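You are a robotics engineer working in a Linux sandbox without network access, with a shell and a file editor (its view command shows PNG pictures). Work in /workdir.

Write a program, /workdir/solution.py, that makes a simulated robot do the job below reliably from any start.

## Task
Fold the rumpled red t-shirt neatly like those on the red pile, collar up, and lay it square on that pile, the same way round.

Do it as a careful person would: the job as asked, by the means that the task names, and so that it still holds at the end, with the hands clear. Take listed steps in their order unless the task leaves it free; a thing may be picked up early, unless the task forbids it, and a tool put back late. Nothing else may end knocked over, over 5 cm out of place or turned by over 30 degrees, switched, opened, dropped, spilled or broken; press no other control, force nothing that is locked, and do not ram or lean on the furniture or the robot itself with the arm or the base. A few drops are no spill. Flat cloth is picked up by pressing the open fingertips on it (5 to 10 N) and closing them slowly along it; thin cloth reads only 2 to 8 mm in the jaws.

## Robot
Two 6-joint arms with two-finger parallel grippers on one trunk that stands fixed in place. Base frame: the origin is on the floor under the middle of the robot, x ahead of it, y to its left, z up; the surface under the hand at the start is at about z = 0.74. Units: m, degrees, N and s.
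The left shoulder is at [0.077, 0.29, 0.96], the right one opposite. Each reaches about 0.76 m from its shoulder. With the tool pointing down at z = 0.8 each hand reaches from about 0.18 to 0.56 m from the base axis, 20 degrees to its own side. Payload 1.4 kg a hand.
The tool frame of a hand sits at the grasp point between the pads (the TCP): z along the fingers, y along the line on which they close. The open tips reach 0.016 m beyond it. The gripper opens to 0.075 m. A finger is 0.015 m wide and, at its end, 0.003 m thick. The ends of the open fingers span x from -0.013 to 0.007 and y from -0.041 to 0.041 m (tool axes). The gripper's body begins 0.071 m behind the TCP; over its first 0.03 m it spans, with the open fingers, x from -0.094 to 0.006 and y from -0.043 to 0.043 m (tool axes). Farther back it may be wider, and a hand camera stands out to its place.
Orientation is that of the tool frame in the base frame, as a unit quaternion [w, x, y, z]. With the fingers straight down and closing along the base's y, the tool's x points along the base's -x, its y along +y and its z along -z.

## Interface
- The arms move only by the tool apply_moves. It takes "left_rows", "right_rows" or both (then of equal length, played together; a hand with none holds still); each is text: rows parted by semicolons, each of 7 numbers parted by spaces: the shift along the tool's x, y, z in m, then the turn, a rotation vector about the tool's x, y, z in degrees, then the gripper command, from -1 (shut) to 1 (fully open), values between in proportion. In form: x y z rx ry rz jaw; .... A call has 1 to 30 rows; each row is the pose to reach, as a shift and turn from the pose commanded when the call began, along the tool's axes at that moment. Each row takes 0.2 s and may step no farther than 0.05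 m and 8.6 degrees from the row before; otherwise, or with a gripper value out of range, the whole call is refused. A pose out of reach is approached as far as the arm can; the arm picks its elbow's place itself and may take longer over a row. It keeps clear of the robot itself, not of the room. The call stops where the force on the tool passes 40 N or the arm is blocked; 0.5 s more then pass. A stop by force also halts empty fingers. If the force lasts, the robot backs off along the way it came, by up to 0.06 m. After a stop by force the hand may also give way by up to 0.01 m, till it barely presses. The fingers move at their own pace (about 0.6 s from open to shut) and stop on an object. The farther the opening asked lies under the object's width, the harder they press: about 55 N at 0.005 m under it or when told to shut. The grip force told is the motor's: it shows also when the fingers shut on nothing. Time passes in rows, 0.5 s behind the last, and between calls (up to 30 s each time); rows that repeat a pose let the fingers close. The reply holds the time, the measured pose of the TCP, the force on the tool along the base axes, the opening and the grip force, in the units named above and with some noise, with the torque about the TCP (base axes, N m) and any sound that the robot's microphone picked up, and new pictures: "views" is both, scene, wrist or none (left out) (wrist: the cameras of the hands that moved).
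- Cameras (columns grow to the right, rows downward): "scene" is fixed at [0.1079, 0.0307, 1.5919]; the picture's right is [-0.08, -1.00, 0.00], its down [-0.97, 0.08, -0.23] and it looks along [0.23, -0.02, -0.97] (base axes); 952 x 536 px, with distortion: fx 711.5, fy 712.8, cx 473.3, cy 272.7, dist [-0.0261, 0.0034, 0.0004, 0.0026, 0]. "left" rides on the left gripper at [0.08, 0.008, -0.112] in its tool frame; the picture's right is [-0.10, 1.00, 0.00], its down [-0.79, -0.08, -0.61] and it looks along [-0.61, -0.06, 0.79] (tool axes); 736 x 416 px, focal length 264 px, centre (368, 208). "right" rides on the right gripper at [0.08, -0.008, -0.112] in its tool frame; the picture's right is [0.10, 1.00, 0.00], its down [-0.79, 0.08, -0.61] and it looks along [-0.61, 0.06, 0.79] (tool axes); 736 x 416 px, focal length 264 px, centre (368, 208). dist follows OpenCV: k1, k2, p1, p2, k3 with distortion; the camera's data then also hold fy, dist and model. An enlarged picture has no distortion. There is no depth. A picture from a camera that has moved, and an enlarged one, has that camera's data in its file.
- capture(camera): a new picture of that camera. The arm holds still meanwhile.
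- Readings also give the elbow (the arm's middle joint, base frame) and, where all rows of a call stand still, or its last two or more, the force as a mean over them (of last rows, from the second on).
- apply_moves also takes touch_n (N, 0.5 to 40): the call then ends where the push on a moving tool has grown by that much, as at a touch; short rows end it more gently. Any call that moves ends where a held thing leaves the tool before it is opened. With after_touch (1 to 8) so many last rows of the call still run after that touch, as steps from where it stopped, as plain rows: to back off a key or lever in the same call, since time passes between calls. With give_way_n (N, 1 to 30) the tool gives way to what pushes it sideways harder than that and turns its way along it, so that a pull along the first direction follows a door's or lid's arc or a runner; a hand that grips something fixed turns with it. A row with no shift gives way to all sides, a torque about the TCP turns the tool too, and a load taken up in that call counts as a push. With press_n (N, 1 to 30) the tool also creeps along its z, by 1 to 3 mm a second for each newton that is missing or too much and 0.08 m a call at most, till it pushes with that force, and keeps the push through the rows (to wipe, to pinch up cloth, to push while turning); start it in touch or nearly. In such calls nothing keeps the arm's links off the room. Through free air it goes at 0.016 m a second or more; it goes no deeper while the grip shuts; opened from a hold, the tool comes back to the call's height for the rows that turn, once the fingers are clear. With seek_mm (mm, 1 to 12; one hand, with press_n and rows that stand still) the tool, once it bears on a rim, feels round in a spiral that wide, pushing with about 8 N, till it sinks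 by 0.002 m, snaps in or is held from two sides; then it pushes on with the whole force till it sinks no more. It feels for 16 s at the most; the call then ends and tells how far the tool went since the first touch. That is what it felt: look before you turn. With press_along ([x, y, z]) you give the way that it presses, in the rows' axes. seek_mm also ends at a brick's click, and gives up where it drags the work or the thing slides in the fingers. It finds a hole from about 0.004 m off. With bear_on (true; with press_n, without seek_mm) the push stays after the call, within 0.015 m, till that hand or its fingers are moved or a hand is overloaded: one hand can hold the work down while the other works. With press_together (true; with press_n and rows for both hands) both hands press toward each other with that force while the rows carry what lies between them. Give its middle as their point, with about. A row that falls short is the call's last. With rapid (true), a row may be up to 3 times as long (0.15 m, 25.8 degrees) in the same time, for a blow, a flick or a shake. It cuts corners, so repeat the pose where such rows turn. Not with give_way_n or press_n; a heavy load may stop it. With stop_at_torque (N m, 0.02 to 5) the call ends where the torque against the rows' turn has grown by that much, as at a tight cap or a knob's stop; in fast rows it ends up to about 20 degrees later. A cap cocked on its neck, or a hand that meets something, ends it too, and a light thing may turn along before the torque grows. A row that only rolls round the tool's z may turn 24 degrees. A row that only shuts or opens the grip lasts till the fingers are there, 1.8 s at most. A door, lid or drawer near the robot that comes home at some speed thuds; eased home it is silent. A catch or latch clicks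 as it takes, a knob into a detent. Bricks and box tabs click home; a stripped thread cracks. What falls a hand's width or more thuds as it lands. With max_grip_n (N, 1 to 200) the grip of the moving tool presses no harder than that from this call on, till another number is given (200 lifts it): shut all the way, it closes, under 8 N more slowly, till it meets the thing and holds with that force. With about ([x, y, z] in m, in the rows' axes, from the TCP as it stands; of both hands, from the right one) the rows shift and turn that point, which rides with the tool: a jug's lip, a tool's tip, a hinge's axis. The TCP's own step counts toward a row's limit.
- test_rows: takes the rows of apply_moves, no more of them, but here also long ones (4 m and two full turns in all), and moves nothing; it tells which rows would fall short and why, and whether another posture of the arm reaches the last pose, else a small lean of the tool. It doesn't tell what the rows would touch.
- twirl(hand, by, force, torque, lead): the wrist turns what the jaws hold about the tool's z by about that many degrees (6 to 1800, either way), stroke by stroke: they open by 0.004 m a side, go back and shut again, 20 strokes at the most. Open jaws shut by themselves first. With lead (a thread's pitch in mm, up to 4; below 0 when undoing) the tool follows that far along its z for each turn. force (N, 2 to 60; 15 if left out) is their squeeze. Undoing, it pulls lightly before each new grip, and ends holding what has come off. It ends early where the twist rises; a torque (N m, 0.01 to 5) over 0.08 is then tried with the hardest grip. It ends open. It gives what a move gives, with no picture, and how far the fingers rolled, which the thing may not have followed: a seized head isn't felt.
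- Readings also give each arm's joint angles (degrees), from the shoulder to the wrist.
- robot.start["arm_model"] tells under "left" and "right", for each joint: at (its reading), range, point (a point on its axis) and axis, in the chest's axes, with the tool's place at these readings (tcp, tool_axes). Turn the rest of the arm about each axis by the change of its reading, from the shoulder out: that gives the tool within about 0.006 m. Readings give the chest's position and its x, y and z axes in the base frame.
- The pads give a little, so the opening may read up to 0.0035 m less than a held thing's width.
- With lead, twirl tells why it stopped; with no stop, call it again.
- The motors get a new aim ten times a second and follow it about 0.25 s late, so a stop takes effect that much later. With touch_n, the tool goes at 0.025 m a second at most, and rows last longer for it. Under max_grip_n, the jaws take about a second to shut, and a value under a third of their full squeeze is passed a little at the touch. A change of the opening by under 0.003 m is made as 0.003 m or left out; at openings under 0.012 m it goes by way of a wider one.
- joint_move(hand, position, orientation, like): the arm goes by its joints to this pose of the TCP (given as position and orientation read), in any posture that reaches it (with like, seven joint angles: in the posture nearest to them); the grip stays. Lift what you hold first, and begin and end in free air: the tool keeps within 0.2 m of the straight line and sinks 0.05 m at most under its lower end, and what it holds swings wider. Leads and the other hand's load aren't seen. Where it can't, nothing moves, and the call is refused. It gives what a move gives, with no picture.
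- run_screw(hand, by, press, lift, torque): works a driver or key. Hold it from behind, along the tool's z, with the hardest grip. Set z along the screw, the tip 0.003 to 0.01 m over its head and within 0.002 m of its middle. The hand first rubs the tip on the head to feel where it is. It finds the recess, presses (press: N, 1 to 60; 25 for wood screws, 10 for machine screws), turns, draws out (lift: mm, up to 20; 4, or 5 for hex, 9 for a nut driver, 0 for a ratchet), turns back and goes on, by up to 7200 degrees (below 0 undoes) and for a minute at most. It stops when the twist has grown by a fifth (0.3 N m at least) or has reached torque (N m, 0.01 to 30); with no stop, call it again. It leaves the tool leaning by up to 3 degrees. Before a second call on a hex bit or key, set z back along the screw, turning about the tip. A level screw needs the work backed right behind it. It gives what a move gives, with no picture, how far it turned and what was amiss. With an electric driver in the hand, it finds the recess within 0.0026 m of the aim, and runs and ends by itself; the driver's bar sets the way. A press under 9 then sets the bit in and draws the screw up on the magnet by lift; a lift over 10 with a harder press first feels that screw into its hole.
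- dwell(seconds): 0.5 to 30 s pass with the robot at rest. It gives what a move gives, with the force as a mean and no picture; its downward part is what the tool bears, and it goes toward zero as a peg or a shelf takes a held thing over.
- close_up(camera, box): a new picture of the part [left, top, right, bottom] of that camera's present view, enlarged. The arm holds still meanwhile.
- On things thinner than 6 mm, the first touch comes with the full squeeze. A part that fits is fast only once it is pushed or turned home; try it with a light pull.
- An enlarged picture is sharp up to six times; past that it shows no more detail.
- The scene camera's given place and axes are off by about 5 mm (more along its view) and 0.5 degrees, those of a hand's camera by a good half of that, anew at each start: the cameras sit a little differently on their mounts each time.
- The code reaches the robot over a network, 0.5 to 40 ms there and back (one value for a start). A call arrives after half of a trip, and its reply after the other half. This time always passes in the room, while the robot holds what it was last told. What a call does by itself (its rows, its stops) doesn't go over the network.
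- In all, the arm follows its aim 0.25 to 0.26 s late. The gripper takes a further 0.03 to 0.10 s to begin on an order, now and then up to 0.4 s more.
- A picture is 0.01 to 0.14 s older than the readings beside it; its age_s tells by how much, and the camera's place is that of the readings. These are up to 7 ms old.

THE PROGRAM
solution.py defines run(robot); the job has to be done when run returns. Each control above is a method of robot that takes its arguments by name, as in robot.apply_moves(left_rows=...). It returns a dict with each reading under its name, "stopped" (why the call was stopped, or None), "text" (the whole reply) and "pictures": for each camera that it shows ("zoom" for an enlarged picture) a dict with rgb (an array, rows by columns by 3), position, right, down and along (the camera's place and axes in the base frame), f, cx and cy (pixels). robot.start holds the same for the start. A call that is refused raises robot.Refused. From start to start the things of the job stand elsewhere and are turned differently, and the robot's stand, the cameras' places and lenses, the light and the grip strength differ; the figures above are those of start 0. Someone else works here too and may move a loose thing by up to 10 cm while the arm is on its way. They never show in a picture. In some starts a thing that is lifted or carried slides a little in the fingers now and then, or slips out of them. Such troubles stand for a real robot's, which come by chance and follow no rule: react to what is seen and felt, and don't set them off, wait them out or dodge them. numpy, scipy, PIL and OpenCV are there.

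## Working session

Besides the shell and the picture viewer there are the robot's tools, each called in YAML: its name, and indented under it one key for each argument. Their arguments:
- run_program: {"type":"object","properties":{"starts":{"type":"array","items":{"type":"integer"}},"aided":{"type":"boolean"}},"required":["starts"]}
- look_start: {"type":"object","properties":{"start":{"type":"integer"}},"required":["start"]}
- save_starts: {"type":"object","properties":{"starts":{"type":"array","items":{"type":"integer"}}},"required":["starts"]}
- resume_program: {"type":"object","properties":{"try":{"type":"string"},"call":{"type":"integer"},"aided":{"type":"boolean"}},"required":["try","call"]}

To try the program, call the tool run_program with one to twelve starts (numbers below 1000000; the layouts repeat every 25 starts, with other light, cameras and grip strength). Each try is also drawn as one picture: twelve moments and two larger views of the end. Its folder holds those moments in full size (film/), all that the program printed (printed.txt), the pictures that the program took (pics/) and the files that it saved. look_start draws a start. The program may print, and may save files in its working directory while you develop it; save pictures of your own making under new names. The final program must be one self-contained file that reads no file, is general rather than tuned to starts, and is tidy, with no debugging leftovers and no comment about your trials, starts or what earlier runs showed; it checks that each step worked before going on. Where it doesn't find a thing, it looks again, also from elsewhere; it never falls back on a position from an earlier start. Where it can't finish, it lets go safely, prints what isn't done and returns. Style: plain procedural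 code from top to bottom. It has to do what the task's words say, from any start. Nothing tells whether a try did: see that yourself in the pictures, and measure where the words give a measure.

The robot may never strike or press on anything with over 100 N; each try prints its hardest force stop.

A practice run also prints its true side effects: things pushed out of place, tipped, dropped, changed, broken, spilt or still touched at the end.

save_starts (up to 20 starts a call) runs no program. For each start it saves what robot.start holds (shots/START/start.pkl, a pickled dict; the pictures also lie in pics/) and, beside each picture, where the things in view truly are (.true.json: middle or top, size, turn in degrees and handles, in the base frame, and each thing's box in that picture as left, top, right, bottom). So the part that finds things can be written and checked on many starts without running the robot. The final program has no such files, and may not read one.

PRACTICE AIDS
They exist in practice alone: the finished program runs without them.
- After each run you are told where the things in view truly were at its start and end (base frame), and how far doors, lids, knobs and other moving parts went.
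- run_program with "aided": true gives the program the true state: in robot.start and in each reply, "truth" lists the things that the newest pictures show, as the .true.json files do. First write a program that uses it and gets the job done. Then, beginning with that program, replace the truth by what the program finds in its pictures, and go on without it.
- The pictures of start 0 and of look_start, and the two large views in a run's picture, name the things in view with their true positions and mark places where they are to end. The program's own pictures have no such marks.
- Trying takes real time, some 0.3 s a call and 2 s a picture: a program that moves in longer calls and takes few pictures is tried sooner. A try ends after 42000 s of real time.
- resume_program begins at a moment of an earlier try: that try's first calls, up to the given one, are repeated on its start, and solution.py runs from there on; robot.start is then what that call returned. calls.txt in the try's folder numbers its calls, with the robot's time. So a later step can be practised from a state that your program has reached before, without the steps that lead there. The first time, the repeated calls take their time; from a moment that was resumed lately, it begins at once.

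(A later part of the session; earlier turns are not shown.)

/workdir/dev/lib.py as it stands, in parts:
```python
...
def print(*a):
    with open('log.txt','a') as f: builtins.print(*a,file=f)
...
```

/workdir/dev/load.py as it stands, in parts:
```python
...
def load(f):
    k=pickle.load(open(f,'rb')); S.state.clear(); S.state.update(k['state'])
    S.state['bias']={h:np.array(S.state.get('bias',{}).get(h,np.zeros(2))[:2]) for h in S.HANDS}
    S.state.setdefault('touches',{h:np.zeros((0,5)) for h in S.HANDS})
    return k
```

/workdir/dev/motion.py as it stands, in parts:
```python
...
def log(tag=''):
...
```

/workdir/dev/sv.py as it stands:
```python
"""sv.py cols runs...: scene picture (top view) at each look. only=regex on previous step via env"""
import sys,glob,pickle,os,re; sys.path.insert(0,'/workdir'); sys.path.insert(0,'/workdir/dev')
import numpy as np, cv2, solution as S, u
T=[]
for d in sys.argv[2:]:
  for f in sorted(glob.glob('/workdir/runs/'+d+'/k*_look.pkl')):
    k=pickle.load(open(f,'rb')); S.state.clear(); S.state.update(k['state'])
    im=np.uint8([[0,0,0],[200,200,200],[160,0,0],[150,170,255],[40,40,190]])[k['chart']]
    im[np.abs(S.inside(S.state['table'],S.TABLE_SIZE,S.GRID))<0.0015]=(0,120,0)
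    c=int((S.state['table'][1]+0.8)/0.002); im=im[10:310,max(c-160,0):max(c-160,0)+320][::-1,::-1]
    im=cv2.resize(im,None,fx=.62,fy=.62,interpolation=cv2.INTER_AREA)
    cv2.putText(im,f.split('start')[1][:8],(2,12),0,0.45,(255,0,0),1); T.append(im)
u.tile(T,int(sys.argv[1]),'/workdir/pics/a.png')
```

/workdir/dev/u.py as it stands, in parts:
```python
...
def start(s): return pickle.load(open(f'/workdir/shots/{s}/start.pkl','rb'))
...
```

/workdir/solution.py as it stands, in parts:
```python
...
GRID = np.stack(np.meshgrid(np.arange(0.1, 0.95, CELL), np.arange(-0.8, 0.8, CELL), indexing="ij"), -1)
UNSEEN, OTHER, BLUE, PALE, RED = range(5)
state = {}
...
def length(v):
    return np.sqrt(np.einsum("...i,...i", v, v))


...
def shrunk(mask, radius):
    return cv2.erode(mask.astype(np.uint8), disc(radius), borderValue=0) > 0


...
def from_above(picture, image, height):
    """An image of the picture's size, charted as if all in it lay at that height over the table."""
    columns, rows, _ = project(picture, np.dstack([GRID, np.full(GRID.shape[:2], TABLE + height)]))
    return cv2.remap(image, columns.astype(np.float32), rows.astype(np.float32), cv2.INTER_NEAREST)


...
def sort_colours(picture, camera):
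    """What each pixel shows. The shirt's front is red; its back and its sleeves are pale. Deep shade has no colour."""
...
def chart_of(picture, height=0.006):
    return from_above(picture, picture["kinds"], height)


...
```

View /workdir/pics/a.png

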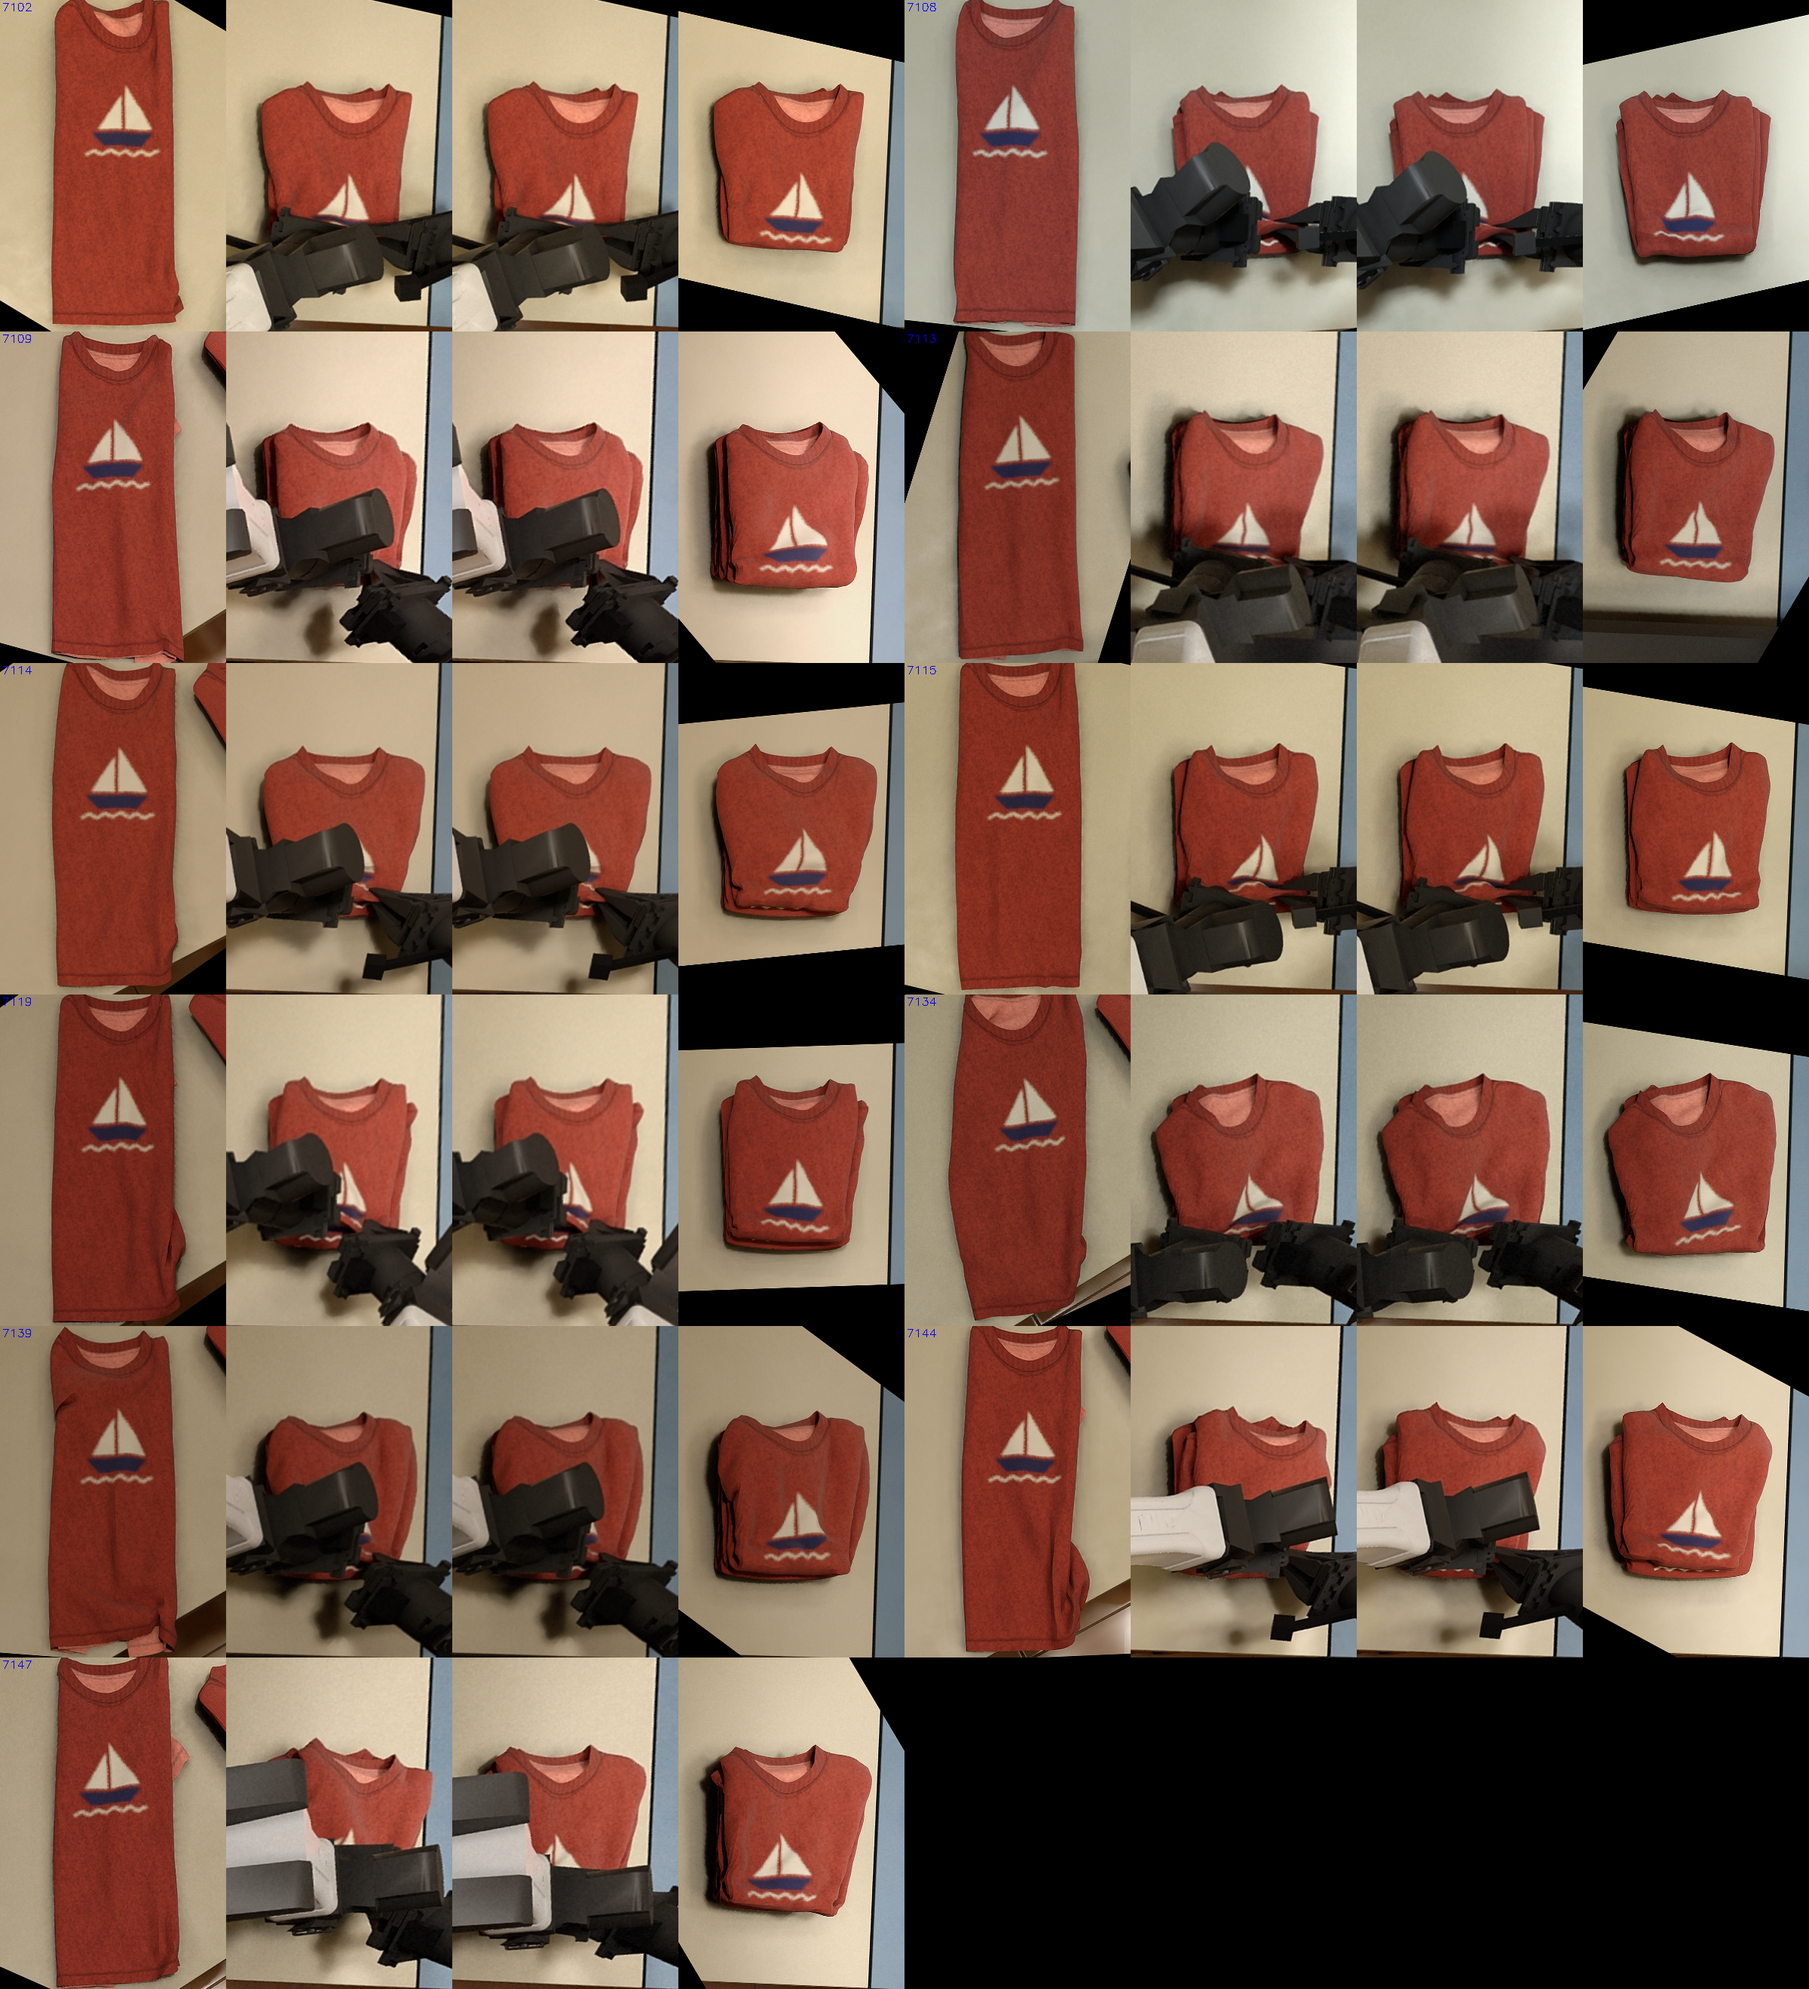

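```bash
cd /workdir; grep -v "^\[[0-9|.]*\]     " runs/064_start7122/log.txt | grep -v "register\|touch\|stance" | cut -c1-210 | head -100; python3 dev/sv.py 8 064_start7122
```

```text
[7|6.2] search [ 0.362 -0.036] [ 0.544 -0.007 42.397]
[9|8.6] pile felt [ 0.544 -0.007] [0.576 0.01 ] 0.000888 False
[9|8.6] pile [ 0.576  0.01  45.897] table [ 0.416  0.274 45.897] [-0.078 -0.298]
[13|12.1] OPEN HEAP -165.83984804069758 [0.317 0.191] [0.395 0.017] 0.07604043804069141
[550|38.0] plan [ 0.356  0.093 27.082] -> [  0.24   0.26 -15.  ] side 1 cost 10.8
[767|51.0] SHAKE {'left': array([0.543, 0.263]), 'right': array([0.325, 0.105])} right False 0.074848
[767|51.0] plan [  0.434   0.184 -54.023] -> [ 0.585  0.16  -7.5  ] side -1 cost 50.3
[1273|84.6] filled in left [0.482 0.137] [-0.007  0.011  0.002] [ 1.3 -0.1 -1.2] 0.9
[1274|84.6] SHAKE {'left': array([0.304, 0.317]), 'right': array([0.327, 0.048])} left False 0.10002799999999999
[1274|84.6] plan [0.315 0.183 4.823] -> [0.24 0.3  0.  ] side 1 cost 3.0
[1669|114.8] filled in left [0.484 0.139] [-0.007  0.009 -0.006] [ 0.5 -0.   0.1] 0.75
[1669|114.8] strip? [ 0.366  0.303 92.633] [ 0.366  0.303 89.629] widths [0.28  0.294 0.29  0.303 0.309 0.312 0.314 0.304 0.286 0.282] ends [-0.192  0.179] neck [0.155 0.022] [316, 80]
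[1669|114.8] flat? [0.156 0.007] [0.104 0.3   0.306 0.314]
[1669|114.8] line? 1 [ 0.122  0.144  0.146  0.137 -0.012] [ 0.147  0.083 -0.191 -0.084]
[1669|114.8] line? -1 [0.17  0.17  0.159 0.145 0.154] [ 0.165 -0.069 -0.184 -0.068]
[1669|114.8] HEM {'left': array([0.251, 0.13 ]), 'right': array([0.513, 0.115])} 2.98650929645757
[1669|114.8] plan [ 0.382  0.122 86.714] -> [0.21 0.28 0.  ] side 1 cost 39.3
[2375|149.7] filled in left [0.541 0.219] [-0.006  0.007  0.002] [ 1.9  0.8 -0.7] 0.84
[2375|149.7] HEM {'left': array([0.208, 0.403]), 'right': array([0.196, 0.161])} 3.694909498088264
[2375|149.7] plan [ 0.202  0.282 -2.822] -> [0.21 0.28 0.  ] side 1 cost 38.3
[2895|183.4] filled in left [0.547 0.228] [-0.011  0.006 -0.003] [ 0.9  0.5 -0.7] 0.82
[2896|183.4] SHAKE {'left': array([0.208, 0.159]), 'right': array([0.504, 0.115])} right False 0.107808
[2896|183.4] plan [ 0.356  0.137 81.434] -> [0.24 0.26 7.5 ] side 1 cost 4.9
[3235|216.5] filled in left [0.509 0.175] [-0.007  0.006  0.004] [ 2.1  0.6 -1. ] 0.88
[3235|216.5] strip? [  0.413   0.279 -58.853] [  0.397   0.273 -68.698] widths [0.177 0.255 0.277 0.291 0.3   0.312 0.319 0.319 0.313 0.322 0.364] ends [-0.223  0.186] neck [ 0.159 -0.004] [1333]
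[3235|216.5] flat? [0.159 0.028] [0.245 0.281 0.3   0.315]
[3235|216.5] line? 1 [0.126 0.127 0.122 0.112 0.091] [ 0.138  0.104 -0.193  0.04 ]
[3235|216.5] line? -1 [0.168 0.188 0.175 0.164 0.156] [ 0.167 -0.048 -0.201 -0.05 ]
[3235|216.5] CUFFS {'left': array([0.6  , 0.289]), 'right': array([0.345, 0.101])} 0.12222594042977612 [1, 0]
[3235|216.5] plan [  0.473   0.195 -53.559] -> [0.555 0.28  0.   ] side -1 cost 37.1
[3483|245.9] filled in left [0.533 0.207] [-0.009  0.007 -0.   ] [ 2.1  0.5 -0.6] 0.8
[3483|245.9] strip? [  0.454   0.252 -16.269] [ 0.455  0.258 -9.209] widths [0.311 0.315 0.319 0.318 0.32  0.319 0.318 0.321 0.34  0.325] ends [-0.242  0.151] neck [0.129 0.011] [354]
[3483|245.9] flat? [ 0.129 -0.02 ] [0.31  0.315 0.318 0.316]
[3483|245.9] HEM {'left': array([0.264, 0.437]), 'right': array([0.216, 0.163])} 0.25764895915818603
[3483|245.9] plan [ 0.24  0.3  -9.94] -> [0.21 0.28 0.  ] side 1 cost 38.3
[3749|276.6] filled in left [0.536 0.212] [-0.008  0.004  0.001] [ 2.3  0.8 -0.4] 0.87
[3749|276.6] strip? [ 0.431  0.26  -8.153] [ 0.431  0.266 -0.21 ] widths [0.3   0.309 0.317 0.318 0.32  0.32  0.322 0.323 0.347 0.339] ends [-0.246  0.181] neck [0.152 0.012] [577]
[3749|276.6] flat? [ 0.153 -0.014] [0.302 0.316 0.318 0.318]
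[3749|276.6] line? 1 [0.142 0.174 0.175 0.172 0.166] [ 0.161  0.062 -0.225  0.073]
[3749|276.6] line? -1 [0.118 0.145 0.144 0.142 0.138] [ 0.155 -0.09  -0.217 -0.073]
[3749|276.6] HEM {'left': array([0.211, 0.415]), 'right': array([0.205, 0.149])} 1.6160070103131232
[3750|276.6] plan [ 0.208  0.282 -1.091] -> [0.21 0.28 0.  ] side 1 cost 38.3
[4048|307.7] filled in left [0.53  0.203] [-0.01   0.006  0.002] [ 2.2  0.3 -0.2] 0.88
[4048|307.7] strip? [ 0.426  0.254 -8.941] [ 0.426  0.264 -1.486] widths [0.292 0.3   0.306 0.31  0.312 0.316 0.316 0.316 0.311 0.325 0.328] ends [-0.238  0.186] neck [0.155 0.016] [734]
[4048|307.7] flat? [ 0.155 -0.018] [0.292 0.306 0.312 0.316]
[4048|307.7] line? 1 [0.145 0.175 0.175 0.169 0.163] [ 0.164  0.058 -0.218  0.067]
[4048|307.7] line? -1 [0.116 0.141 0.137 0.134 0.131] [ 0.155 -0.094 -0.215 -0.07 ]
[4048|307.7] CUFFS {'left': array([0.561, 0.381]), 'right': array([0.481, 0.104])} 6.530496897974858 [0, 1]
[4048|307.7] plan [  0.521   0.243 -16.075] -> [ 0.585  0.18  -7.5  ] side -1 cost 38.0
[4348|338.6] filled in left [0.525 0.196] [-0.01   0.006  0.001] [ 2.3  0.2 -0.9] 0.85
[4348|338.6] SHAKE {'left': array([0.252, 0.29 ]), 'right': array([0.302, 0.02 ])} right False 0.101008
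[4348|338.6] plan [ 0.277  0.155 10.496] -> [0.225 0.3   0.   ] side 1 cost 3.3
[4571|368.4] filled in left [0.542 0.221] [-0.006  0.007  0.003] [ 2.1  0.7 -0. ] 0.87
[4571|368.4] HEM {'left': array([0.244, 0.443]), 'right': array([0.26 , 0.185])} 2.802013632834288
[4571|368.4] plan [0.252 0.314 3.547] -> [0.21 0.28 0.  ] side 1 cost 38.3
[4799|398.4] filled in left [0.536 0.211] [-0.009  0.006  0.001] [ 2.3  0.5 -0.2] 0.85
[4799|398.4] strip? [ 0.428  0.274 -3.274] [0.428 0.273 3.063] widths [0.285 0.291 0.299 0.303 0.309 0.309 0.311 0.315 0.322 0.325 0.317] ends [-0.236  0.183] neck [0.159 0.005] [453, 263]
[4799|398.4] flat? [ 0.159 -0.019] [0.284 0.3   0.308 0.306]
[4799|398.4] line? 1 [0.156 0.172 0.172 0.168 0.162] [ 0.165  0.057 -0.209  0.064]
[4799|398.4] line? -1 [0.128 0.134 0.134 0.128 0.123] [ 0.145 -0.095 -0.215 -0.063]
[4799|398.4] HEM {'left': array([0.21 , 0.407]), 'right': array([0.208, 0.149])} 1.377545776963935
[4799|398.4] plan [ 0.209  0.278 -0.361] -> [0.21 0.28 0.  ] side 1 cost 38.3
[5046|428.8] filled in left [0.537 0.214] [-0.01   0.006  0.002] [ 2.2  0.3 -0.1] 0.89
[5046|428.8] SHAKE {'left': array([0.203, 0.154]), 'right': array([0.468, 0.111])} right False 0.11942
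[5046|428.8] plan [ 0.336  0.133 80.721] -> [0.24 0.3  0.  ] side 1 cost 3.7
[5284|463.3] filled in left [0.513 0.18 ] [-0.005  0.007  0.004] [ 2.  1. -1.] 0.87
[5285|463.3] SHAKE {'left': array([0.614, 0.28 ]), 'right': array([0.355, 0.112])} left False 0.104404
[5285|463.3] plan [  0.485   0.196 -56.915] -> [0.54 0.3  0.  ] side -1 cost 47.0
[5493|496.4] filled in left [0.536 0.212] [-0.008  0.006  0.   ] [ 2.2  0.7 -0.2] 0.76
[5493|496.4] HEM {'left': array([0.252, 0.466]), 'right': array([0.202, 0.199])} 1.9615467569933163
[5493|496.4] plan [  0.227   0.332 -10.701] -> [0.21 0.28 0.  ] side 1 cost 38.3
[5734|527.9] filled in left [0.54  0.218] [-0.007  0.002  0.003] [ 2.7  0.7 -1. ] 0.93
[5734|527.9] strip? [ 0.423  0.264 -5.322] [0.423 0.259 1.641] widths [0.286 0.305 0.314 0.314 0.316 0.315 0.31  0.31  0.312 0.33  0.287] ends [-0.241  0.183] neck [ 0.155 -0.005] [957, 71]
[5734|527.9] flat? [ 0.155 -0.026] [0.29  0.312 0.314 0.31 ]
[5734|527.9] line? 1 [0.148 0.182 0.183 0.182 0.173] [ 0.148  0.05  -0.215  0.068]
[5734|527.9] line? -1 [0.112 0.128 0.131 0.13  0.121] [ 0.15  -0.102 -0.215 -0.068]
[5734|527.9] HEM {'left': array([0.206, 0.409]), 'right': array([0.194, 0.155])} 4.56211358545426
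[5734|527.9] plan [ 0.2    0.282 -2.746] -> [0.21 0.28 0.  ] side 1 cost 38.3
[6085|564.7] filled in left [0.533 0.207] [-0.011  0.     0.003] [ 3.   0.2 -0.3] 0.86
[6085|564.7] strip? [ 0.426  0.271 -6.427] [0.426 0.264 1.856] widths [0.276 0.282 0.298 0.304 0.308 0.31  0.312 0.31  0.312 0.33  0.296] ends [-0.242  0.183] neck [ 0.154 -0.005] [262, 118]
[6085|564.7] flat? [ 0.153 -0.029] [0.274 0.3   0.308 0.31 ]
[6085|564.7] line? 1 [0.148 0.183 0.183 0.18  0.167] [ 0.142  0.047 -0.22   0.059]
[6085|564.7] line? -1 [0.118 0.128 0.123 0.118 0.11 ] [ 0.149 -0.105 -0.215 -0.06 ]
[6085|564.7] SHAKE {'left': array([0.315, 0.415]), 'right': array([0.205, 0.167])} right False 0.11913599999999999
[6085|564.7] plan [  0.26    0.291 -23.905] -> [0.225 0.3   0.   ] side 1 cost 3.2
[6274|590.4] SHAKE {'left': array([0.555, 0.278]), 'right': array([0.23 , 0.163])} left False 0.10112399999999999
[6274|590.4] plan [  0.392   0.22  -70.44 ] -> [0.54 0.3  0.  ] side -1 cost 46.3
[6275|590.4] !! arms -0.006
[6279|595.5] !! arms -0.003
[6372|604.2] !! arms 0.002
[6511|623.0] filled in left [0.514 0.182] [-0.011  0.003  0.006] [ 2.6 -0.  -0.9] 0.95
```

View /workdir/pics/a.png

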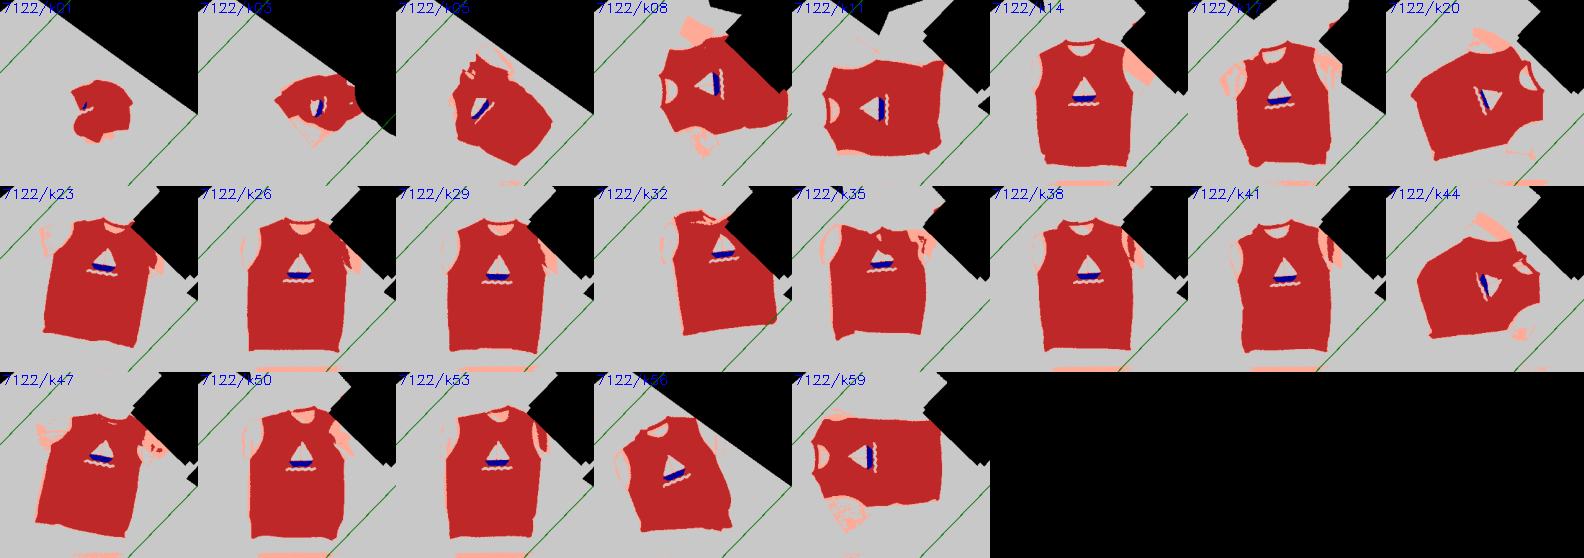

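```bash
cd /workdir; ls runs/064_start7122/pics | grep scene | grep png | tr '\n' ' '; python3 - <<'EOF'
import glob,cv2,numpy as np
fs=sorted(glob.glob('/workdir/runs/064_start7122/pics/*scene.png'))
ims=[cv2.imread(fs[i]) for i in (0,3,9,10)]
cv2.imwrite('/workdir/pics/a.png',np.vstack([np.hstack(ims[:2]),np.hstack(ims[2:])]))
EOF
ls dev /tmp/*.py | tr '\n' ' '
```

```text
000_scene.png 002_scene.png 009_scene.png 024_scene.png 042_scene.png 065_scene.png 087_scene.png 113_scene.png 134_scene.png 159_scene.png 178_scene.png 198_scene.png 217_scene.png 238_scene.png 256_scene.png 273_scene.png 291_scene.png 312_scene.png 332_scene.png 351_scene.png 374_scene.png 389_scene.png 405_scene.png /tmp/a.py /tmp/al.py /tmp/av.py /tmp/b.py /tmp/cw.py /tmp/e.py /tmp/e1.py /tmp/e2.py /tmp/e3.py /tmp/e4.py /tmp/f.py /tmp/fl.py /tmp/fs.py /tmp/gp.py /tmp/hp.py /tmp/j.py /tmp/j2.py /tmp/jv.py /tmp/mock2.py /tmp/nv.py /tmp/nv2.py /tmp/ov.py /tmp/ph.py /tmp/pkt.py /tmp/pl.py /tmp/pl2.py /tmp/pre.py /tmp/red.py /tmp/rep.py /tmp/rg.py /tmp/rmax.py /tmp/rt.py /tmp/rz.py /tmp/s.py /tmp/sol49.py /tmp/sol50.py /tmp/tab.py /tmp/terms.py /tmp/th.py /tmp/v.py /tmp/w.py /tmp/x.py /tmp/x0.py /tmp/x0_carry.py /tmp/xl.py /tmp/zc.py /tmp/zf.py /tmp/zg.py /tmp/zh.py /tmp/zi.py /tmp/zs.py /tmp/zz.py  dev: __pycache__ build.sh cal.py cv.py dry.py ed.py edge.py edge2.py exp_head.py f fin.py hv.py jv.py jz.py l.sh land.py last.py last.sh lib.py load.py lv.py mis.py mock.py mocks.sh motion.py pick.py pin.py sf.py sheet.py st.py steps.sh sv.py tilt.py tilt2.py touch.py u.py x.sh xs.py xv.py xx.sh z.py 
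```

View /workdir/pics/a.png

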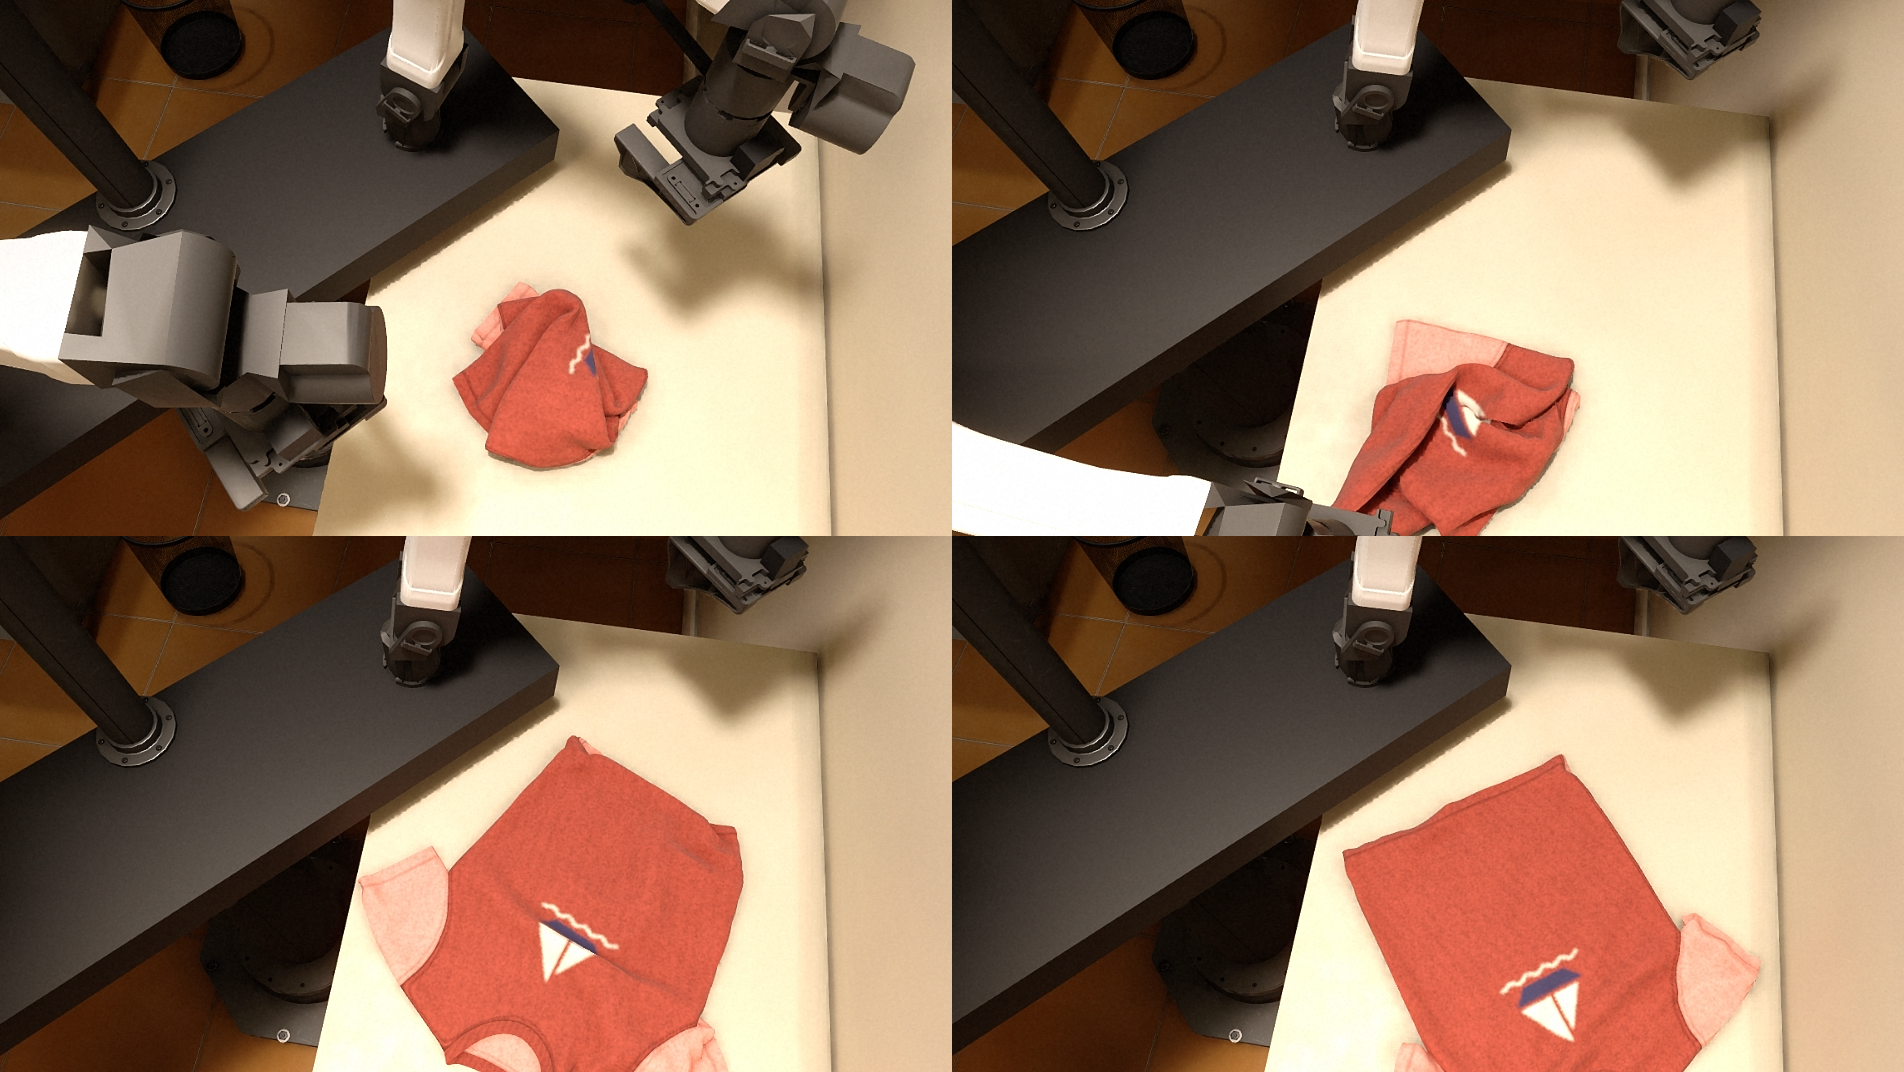

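save_starts:
  starts: [20000,20001,20002,20003,20005,20006,20009,20010,20011,20012,20013,20014,20015,20016,20019,20021,20022,20034,20039,20047]

```text
shots/20000: start.pkl, pics/000_scene.true.json, pics/000_right.true.json, pics/000_left.true.json
shots/20001: start.pkl, pics/000_scene.true.json, pics/000_right.true.json, pics/000_left.true.json
shots/20002: start.pkl, pics/000_scene.true.json, pics/000_right.true.json, pics/000_left.true.json
shots/20003: start.pkl, pics/000_scene.true.json, pics/000_right.true.json, pics/000_left.true.json
shots/20005: start.pkl, pics/000_scene.true.json, pics/000_right.true.json, pics/000_left.true.json
shots/20006: start.pkl, pics/000_scene.true.json, pics/000_right.true.json, pics/000_left.true.json
shots/20009: start.pkl, pics/000_scene.true.json, pics/000_right.true.json, pics/000_left.true.json
shots/20010: start.pkl, pics/000_scene.true.json, pics/000_right.true.json, pics/000_left.true.json
shots/20011: start.pkl, pics/000_scene.true.json, pics/000_right.true.json, pics/000_left.true.json
shots/20012: start.pkl, pics/000_scene.true.json, pics/000_right.true.json, pics/000_left.true.json
shots/20013: start.pkl, pics/000_scene.true.json, pics/000_right.true.json, pics/000_left.true.json
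shots/20014: start.pkl, pics/000_scene.true.json, pics/000_right.true.json, pics/000_left.true.json
shots/20015: start.pkl, pics/000_scene.true.json, pics/000_right.true.json, pics/000_left.true.json
shots/20016: start.pkl, pics/000_scene.true.json, pics/000_right.true.json, pics/000_left.true.json
shots/20019: start.pkl, pics/000_scene.true.json, pics/000_right.true.json, pics/000_left.true.json
shots/20021: start.pkl, pics/000_scene.true.json, pics/000_right.true.json, pics/000_left.true.json
shots/20022: start.pkl, pics/000_scene.true.json, pics/000_right.true.json, pics/000_left.true.json
shots/20034: start.pkl, pics/000_scene.true.json, pics/000_right.true.json, pics/000_left.true.json
shots/20039: start.pkl, pics/000_scene.true.json, pics/000_right.true.json, pics/000_left.true.json
shots/20047: start.pkl, pics/000_scene.true.json, pics/000_right.true.json, pics/000_left.true.json
```

```bash
cd /workdir; ls shots | wc -l; ls shots/20000 shots/20000/pics; cat /tmp/red.py | head -40; du -sh runs shots; df -h /workdir | tail -1
```

```text
60
shots/20000:
pics
start.pkl

shots/20000/pics:
000_left.json
000_left.png
000_left.true.json
000_right.json
000_right.png
000_right.true.json
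000_scene.json
000_scene.png
000_scene.true.json
import glob,cv2,numpy as np
for d in sorted(glob.glob('/workdir/runs/04[3568]_*')):
    out=[]
    for f in sorted(glob.glob(d+'/pics/*scene.png'))+sorted(glob.glob(d+'/pics/*scene.jpg')):
        rgb=cv2.imread(f)[...,::-1]
        red, green, blue = np.moveaxis(np.log(cv2.GaussianBlur(rgb.astype(np.float32), (0, 0), 1) + 4), -1, 0)
        redness = red - green - 0.55 * (green - blue)
        cloth = redness > 0.2 + np.maximum(green - blue - 0.4, 0) + 0.5 * np.maximum(3.4 - red, 0)
        out.append('%.2f'%np.percentile(redness[cloth],70))
    print(d[-9:],' '.join(out))
8.4G	runs
283M	shots
/dev/vda        252G   11G   71G  13% /
```

save_starts:
  starts: [20059,20064,20069,20072,20084,20089,20094,20097,20109,20114,20119,20122,20134,20139,20144,20147,20172,20197,20222,20247]

```text
shots/20059: start.pkl, pics/000_scene.true.json, pics/000_right.true.json, pics/000_left.true.json
shots/20064: start.pkl, pics/000_scene.true.json, pics/000_right.true.json, pics/000_left.true.json
shots/20069: start.pkl, pics/000_scene.true.json, pics/000_right.true.json, pics/000_left.true.json
shots/20072: start.pkl, pics/000_scene.true.json, pics/000_right.true.json, pics/000_left.true.json
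shots/20084: start.pkl, pics/000_scene.true.json, pics/000_right.true.json, pics/000_left.true.json
shots/20089: start.pkl, pics/000_scene.true.json, pics/000_right.true.json, pics/000_left.true.json
shots/20094: start.pkl, pics/000_scene.true.json, pics/000_right.true.json, pics/000_left.true.json
shots/20097: start.pkl, pics/000_scene.true.json, pics/000_right.true.json, pics/000_left.true.json
shots/20109: start.pkl, pics/000_scene.true.json, pics/000_right.true.json, pics/000_left.true.json
shots/20114: start.pkl, pics/000_scene.true.json, pics/000_right.true.json, pics/000_left.true.json
shots/20119: start.pkl, pics/000_scene.true.json, pics/000_right.true.json, pics/000_left.true.json
shots/20122: start.pkl, pics/000_scene.true.json, pics/000_right.true.json, pics/000_left.true.json
shots/20134: start.pkl, pics/000_scene.true.json, pics/000_right.true.json, pics/000_left.true.json
shots/20139: start.pkl, pics/000_scene.true.json, pics/000_right.true.json, pics/000_left.true.json
shots/20144: start.pkl, pics/000_scene.true.json, pics/000_right.true.json, pics/000_left.true.json
shots/20147: start.pkl, pics/000_scene.true.json, pics/000_right.true.json, pics/000_left.true.json
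shots/20172: start.pkl, pics/000_scene.true.json, pics/000_right.true.json, pics/000_left.true.json
shots/20197: start.pkl, pics/000_scene.true.json, pics/000_right.true.json, pics/000_left.true.json
shots/20222: start.pkl, pics/000_scene.true.json, pics/000_right.true.json, pics/000_left.true.json
shots/20247: start.pkl, pics/000_scene.true.json, pics/000_right.true.json, pics/000_left.true.json
```

save_starts:
  starts: [20004,20007,20008,20017,20018,20020,20023,20024,20028,20029,20032,20033,20042,20043,20045,20048,20049,20053,20058,20083]

```text
shots/20004: start.pkl, pics/000_scene.true.json, pics/000_right.true.json, pics/000_left.true.json
shots/20007: start.pkl, pics/000_scene.true.json, pics/000_right.true.json, pics/000_left.true.json
shots/20008: start.pkl, pics/000_scene.true.json, pics/000_right.true.json, pics/000_left.true.json
shots/20017: start.pkl, pics/000_scene.true.json, pics/000_right.true.json, pics/000_left.true.json
shots/20018: start.pkl, pics/000_scene.true.json, pics/000_right.true.json, pics/000_left.true.json
shots/20020: start.pkl, pics/000_scene.true.json, pics/000_right.true.json, pics/000_left.true.json
shots/20023: start.pkl, pics/000_scene.true.json, pics/000_right.true.json, pics/000_left.true.json
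shots/20024: start.pkl, pics/000_scene.true.json, pics/000_right.true.json, pics/000_left.true.json
shots/20028: start.pkl, pics/000_scene.true.json, pics/000_right.true.json, pics/000_left.true.json
shots/20029: start.pkl, pics/000_scene.true.json, pics/000_right.true.json, pics/000_left.true.json
shots/20032: start.pkl, pics/000_scene.true.json, pics/000_right.true.json, pics/000_left.true.json
shots/20033: start.pkl, pics/000_scene.true.json, pics/000_right.true.json, pics/000_left.true.json
shots/20042: start.pkl, pics/000_scene.true.json, pics/000_right.true.json, pics/000_left.true.json
shots/20043: start.pkl, pics/000_scene.true.json, pics/000_right.true.json, pics/000_left.true.json
shots/20045: start.pkl, pics/000_scene.true.json, pics/000_right.true.json, pics/000_left.true.json
shots/20048: start.pkl, pics/000_scene.true.json, pics/000_right.true.json, pics/000_left.true.json
shots/20049: start.pkl, pics/000_scene.true.json, pics/000_right.true.json, pics/000_left.true.json
shots/20053: start.pkl, pics/000_scene.true.json, pics/000_right.true.json, pics/000_left.true.json
shots/20058: start.pkl, pics/000_scene.true.json, pics/000_right.true.json, pics/000_left.true.json
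shots/20083: start.pkl, pics/000_scene.true.json, pics/000_right.true.json, pics/000_left.true.json
```

save_starts:
  starts: [20025,20026,20027,20030,20031,20035,20036,20037,20038,20040,20041,20046,20050,20051,20052,20056,20060,20062,20063,20065]

```text
shots/20025: start.pkl, pics/000_scene.true.json, pics/000_right.true.json, pics/000_left.true.json
shots/20026: start.pkl, pics/000_scene.true.json, pics/000_right.true.json, pics/000_left.true.json
shots/20027: start.pkl, pics/000_scene.true.json, pics/000_right.true.json, pics/000_left.true.json
shots/20030: start.pkl, pics/000_scene.true.json, pics/000_right.true.json, pics/000_left.true.json
shots/20031: start.pkl, pics/000_scene.true.json, pics/000_right.true.json, pics/000_left.true.json
shots/20035: start.pkl, pics/000_scene.true.json, pics/000_right.true.json, pics/000_left.true.json
shots/20036: start.pkl, pics/000_scene.true.json, pics/000_right.true.json, pics/000_left.true.json
shots/20037: start.pkl, pics/000_scene.true.json, pics/000_right.true.json, pics/000_left.true.json
shots/20038: start.pkl, pics/000_scene.true.json, pics/000_right.true.json, pics/000_left.true.json
shots/20040: start.pkl, pics/000_scene.true.json, pics/000_right.true.json, pics/000_left.true.json
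shots/20041: start.pkl, pics/000_scene.true.json, pics/000_right.true.json, pics/000_left.true.json
shots/20046: start.pkl, pics/000_scene.true.json, pics/000_right.true.json, pics/000_left.true.json
shots/20050: start.pkl, pics/000_scene.true.json, pics/000_right.true.json, pics/000_left.true.json
shots/20051: start.pkl, pics/000_scene.true.json, pics/000_right.true.json, pics/000_left.true.json
shots/20052: start.pkl, pics/000_scene.true.json, pics/000_right.true.json, pics/000_left.true.json
shots/20056: start.pkl, pics/000_scene.true.json, pics/000_right.true.json, pics/000_left.true.json
shots/20060: start.pkl, pics/000_scene.true.json, pics/000_right.true.json, pics/000_left.true.json
shots/20062: start.pkl, pics/000_scene.true.json, pics/000_right.true.json, pics/000_left.true.json
shots/20063: start.pkl, pics/000_scene.true.json, pics/000_right.true.json, pics/000_left.true.json
shots/20065: start.pkl, pics/000_scene.true.json, pics/000_right.true.json, pics/000_left.true.json
```

```bash
cd /workdir; ls shots | wc -l; cat > /tmp/col.py <<'EOF'
import sys,glob,pickle,json,numpy as np,cv2; sys.path.insert(0,'/workdir'); import solution as S
from solution import *
rows=[]
for d in sorted(glob.glob('/workdir/shots/*'),key=lambda d:int(d.split('/')[-1])):
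    n=int(d.split('/')[-1]); st=pickle.load(open(d+'/start.pkl','rb'))
    state.clear(); state.update({'reply':st,'first red':{}})
    p=dict(st['pictures']['scene']); p['kinds']=sort_colours(p,'scene')
    T=json.load(open(d+'/pics/000_scene.true.json'))
    T=T if isinstance(T,list) else T.get('things',T)
    sh=[t for t in T if t['name']=='red t-shirt'] if isinstance(T,list) else None
    if not sh: print(n,'no shirt'); continue
    c=np.array(sh[0]['middle'][:2])
    ch=chart_of(p); near=length(GRID-c)<.16
    rgb=from_above(p,p['rgb'],.006).astype(float)
    red,green,blue=np.moveaxis(np.log(cv2.GaussianBlur(p['rgb'].astype(np.float32),(0,0),1)+4),-1,0); rn=from_above(p,red-green-.55*(green-blue),.006)
    tab=near&shrunk(ch==OTHER,4); pale=near&shrunk(ch==PALE,2); R=near&shrunk(ch==RED,3)
    rows.append((n,n%25,np.median(rgb[tab],0),np.median(rgb[pale],0) if pale.any() else np.zeros(3),np.median(rgb[R],0),np.percentile(rn[tab],[50,99]),np.percentile(rn[pale],[10,50]) if pale.any() else np.zeros(2),np.median(rn[R]),[int((near&(ch==k)).sum()) for k in (UNSEEN,BLUE,PALE,RED)],int(pale.sum())))
rows.sort(key=lambda r:-r[4][0])
for r in rows[:22]+rows[-10:]: print(r[0],r[1],*[v.astype(int) for v in r[2:5]],r[5].round(2),r[6].round(2),round(float(r[7]),2),r[8],r[9])
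print('table redness max',sorted([(round(float(r[5][1]),2),r[0]) for r in rows])[-8:])
print('pale redness min',sorted([(round(float(r[6][1]),2),r[0]) for r in rows])[:12])
EOF
python3 -c "
import json;print(json.load(open('/workdir/shots/20000/pics/000_scene.true.json')))" | cut -c1-500; python3 /tmp/col.py
```

```text
120
{'time_s': 0.0, 'things': [{'name': 'red t-shirt', 'centre': [0.372, 0.009, 0.762], 'corners': [[0.278, 0.097, 0.745], [0.276, -0.048, 0.755], [0.411, -0.078, 0.756], [0.46, 0.077, 0.75]], 'top_z': 0.805, 'own_corners': [[0.334, -0.031, 0.743], [0.374, 0.016, 0.742], [0.426, -0.036, 0.741], [0.289, 0.1, 0.741]], 'lies_open': 0.22, 'neck': [0.402, 0.059, 0.742], 'box': [322, 249, 489, 428]}, {'name': 'folded red t-shirt', 'centre': [0.333, -0.297, 0.771], 'size': [0.189, 0.229, 0.021], 'yaw': -89Traceback (most recent call last):
  File "/tmp/col.py", line 12, in <module>
    c=np.array(sh[0]['middle'][:2])
               ~~~~~^^^^^^^^^^
KeyError: 'middle'
```

```bash
cd /workdir; sed -i "s/\['middle'\]/['centre']/" /tmp/col.py; python3 /tmp/col.py
```

```text
9 9 [255 249 198] [255 153 117] [219  94  65] [-0.1   0.01] [0.28 0.35] 0.65 [8166, 19, 627, 4481] 128
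20041 16 [248 227 203] [255 171 151] [199  87  71] [0.02 0.1 ] [0.26 0.33] 0.7 [1266, 88, 877, 6972] 174
20053 3 [251 227 186] [0 0 0] [189  82  59] [-0.01 -0.  ] [0. 0.] 0.63 [4337, 45, 457, 5539] 0
20094 19 [234 214 175] [235 145 115] [181  78  55] [-0.02 -0.01] [0.33 0.35] 0.63 [746, 46, 822, 6850] 207
20247 22 [212 190 158] [217 128 106] [173  70  51] [0.01 0.03] [0.39 0.42] 0.71 [3052, 45, 918, 7131] 235
20059 9 [225 198 162] [228 132 107] [171  66  46] [0.02 0.03] [0.39 0.42] 0.74 [35, 55, 1000, 6947] 247
20038 13 [210 177 141] [227 128  99] [170  64  43] [0.04 0.05] [0.41 0.43] 0.74 [6420, 39, 844, 5554] 228
14 14 [223 195 159] [213 123  99] [169  65  46] [0.02 0.03] [0.39 0.44] 0.75 [524, 37, 1155, 7012] 258
20013 13 [213 198 169] [226 140 115] [168  69  52] [-0.02 -0.  ] [0.35 0.37] 0.7 [2071, 49, 850, 6817] 215
20134 9 [219 191 158] [224 132 107] [168  68  49] [0.03 0.04] [0.38 0.41] 0.71 [4112, 45, 880, 6070] 240
7 7 [223 202 166] [220 128 103] [167  64  46] [-0.01  0.01] [0.39 0.42] 0.75 [3558, 52, 868, 6258] 239
20003 3 [217 199 171] [223 138 116] [163  68  52] [0.01 0.02] [0.36 0.38] 0.71 [151, 69, 877, 6807] 193
20064 14 [207 192 164] [200 121 103] [157  63  48] [-0.02 -0.  ] [0.39 0.41] 0.73 [0, 59, 1019, 7262] 278
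20084 9 [204 188 154] [203 122  97] [157  64  45] [-0.03 -0.02] [0.34 0.37] 0.67 [2557, 42, 916, 6991] 238
20119 19 [211 178 144] [207 112  90] [156  55  39] [0.05 0.07] [0.46 0.48] 0.84 [1513, 53, 1131, 7218] 282
20029 4 [209 191 156] [220 129 105] [154  58  42] [-0.02 -0.01] [0.39 0.41] 0.78 [5779, 54, 876, 5713] 259
25 0 [196 177 149] [214 127 106] [153  57  43] [0.01 0.03] [0.39 0.41] 0.79 [4241, 54, 961, 6202] 260
20022 22 [194 179 158] [200 122 108] [153  63  51] [0.01 0.04] [0.4  0.42] 0.76 [5452, 57, 837, 5982] 230
17 17 [217 201 168] [168  88  68] [152  57  44] [-0.02  0.02] [0.44 0.49] 0.82 [4326, 55, 922, 7053] 196
20020 20 [210 185 154] [206 118  97] [152  55  40] [0.02 0.04] [0.42 0.44] 0.8 [5315, 65, 750, 6631] 156
20004 4 [203 197 170] [213 136 116] [151  63  48] [-0.05 -0.04] [0.33 0.35] 0.71 [819, 71, 951, 7099] 250
20006 6 [194 178 146] [214 128 106] [151  58  43] [-0.01  0.03] [0.37 0.4 ] 0.76 [5430, 53, 603, 5623] 91
20051 1 [156 138 111] [165  89  71] [110  36  25] [0.   0.02] [0.45 0.47] 0.88 [4228, 63, 837, 6393] 192
20052 2 [160 146 121] [170  97  80] [110  37  27] [-0.01  0.02] [0.42 0.44] 0.88 [5274, 73, 971, 6539] 257
20144 19 [151 144 122] [145  86  73] [110  42  31] [-0.04 -0.03] [0.39 0.42] 0.78 [5793, 64, 888, 5554] 256
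20008 8 [165 152 126] [175 100  83] [106  34  24] [-0.01  0.01] [0.43 0.45] 0.9 [3858, 60, 978, 6191] 268
20018 18 [143 133 114] [108  55  44] [106  39  31] [-0.01  0.05] [0.47 0.52] 0.84 [9615, 0, 357, 3596] 11
20032 7 [169 151 125] [172  95  78] [105  33  24] [0.   0.02] [0.45 0.47] 0.93 [6983, 48, 962, 4159] 282
75 0 [143 129 108] [155  88  73] [104  35  26] [0.   0.03] [0.44 0.46] 0.89 [5358, 46, 939, 6256] 260
20005 5 [152 146 129] [149  88  80] [100  35  30] [-0.02  0.01] [0.45 0.46] 0.9 [4859, 383, 1033, 6107] 276
5 5 [144 146 131] [135  83  75] [99 37 31] [-0.07 -0.05] [0.39 0.41] 0.82 [6161, 109, 886, 6178] 270
20062 12 [158 140 112] [0 0 0] [98 30 20] [0.   0.04] [0. 0.] 0.93 [6742, 45, 492, 4925] 0
table redness max [(0.06, 20197), (0.07, 20035), (0.07, 20043), (0.07, 20058), (0.07, 20119), (0.08, 20019), (0.1, 20041), (0.11, 20007)]
pale redness min [(0.0, 18), (0.0, 1012), (0.0, 20053), (0.0, 20062), (0.23, 12), (0.33, 20041), (0.35, 9), (0.35, 20004), (0.35, 20094), (0.36, 20012), (0.37, 39), (0.37, 20013)]
```

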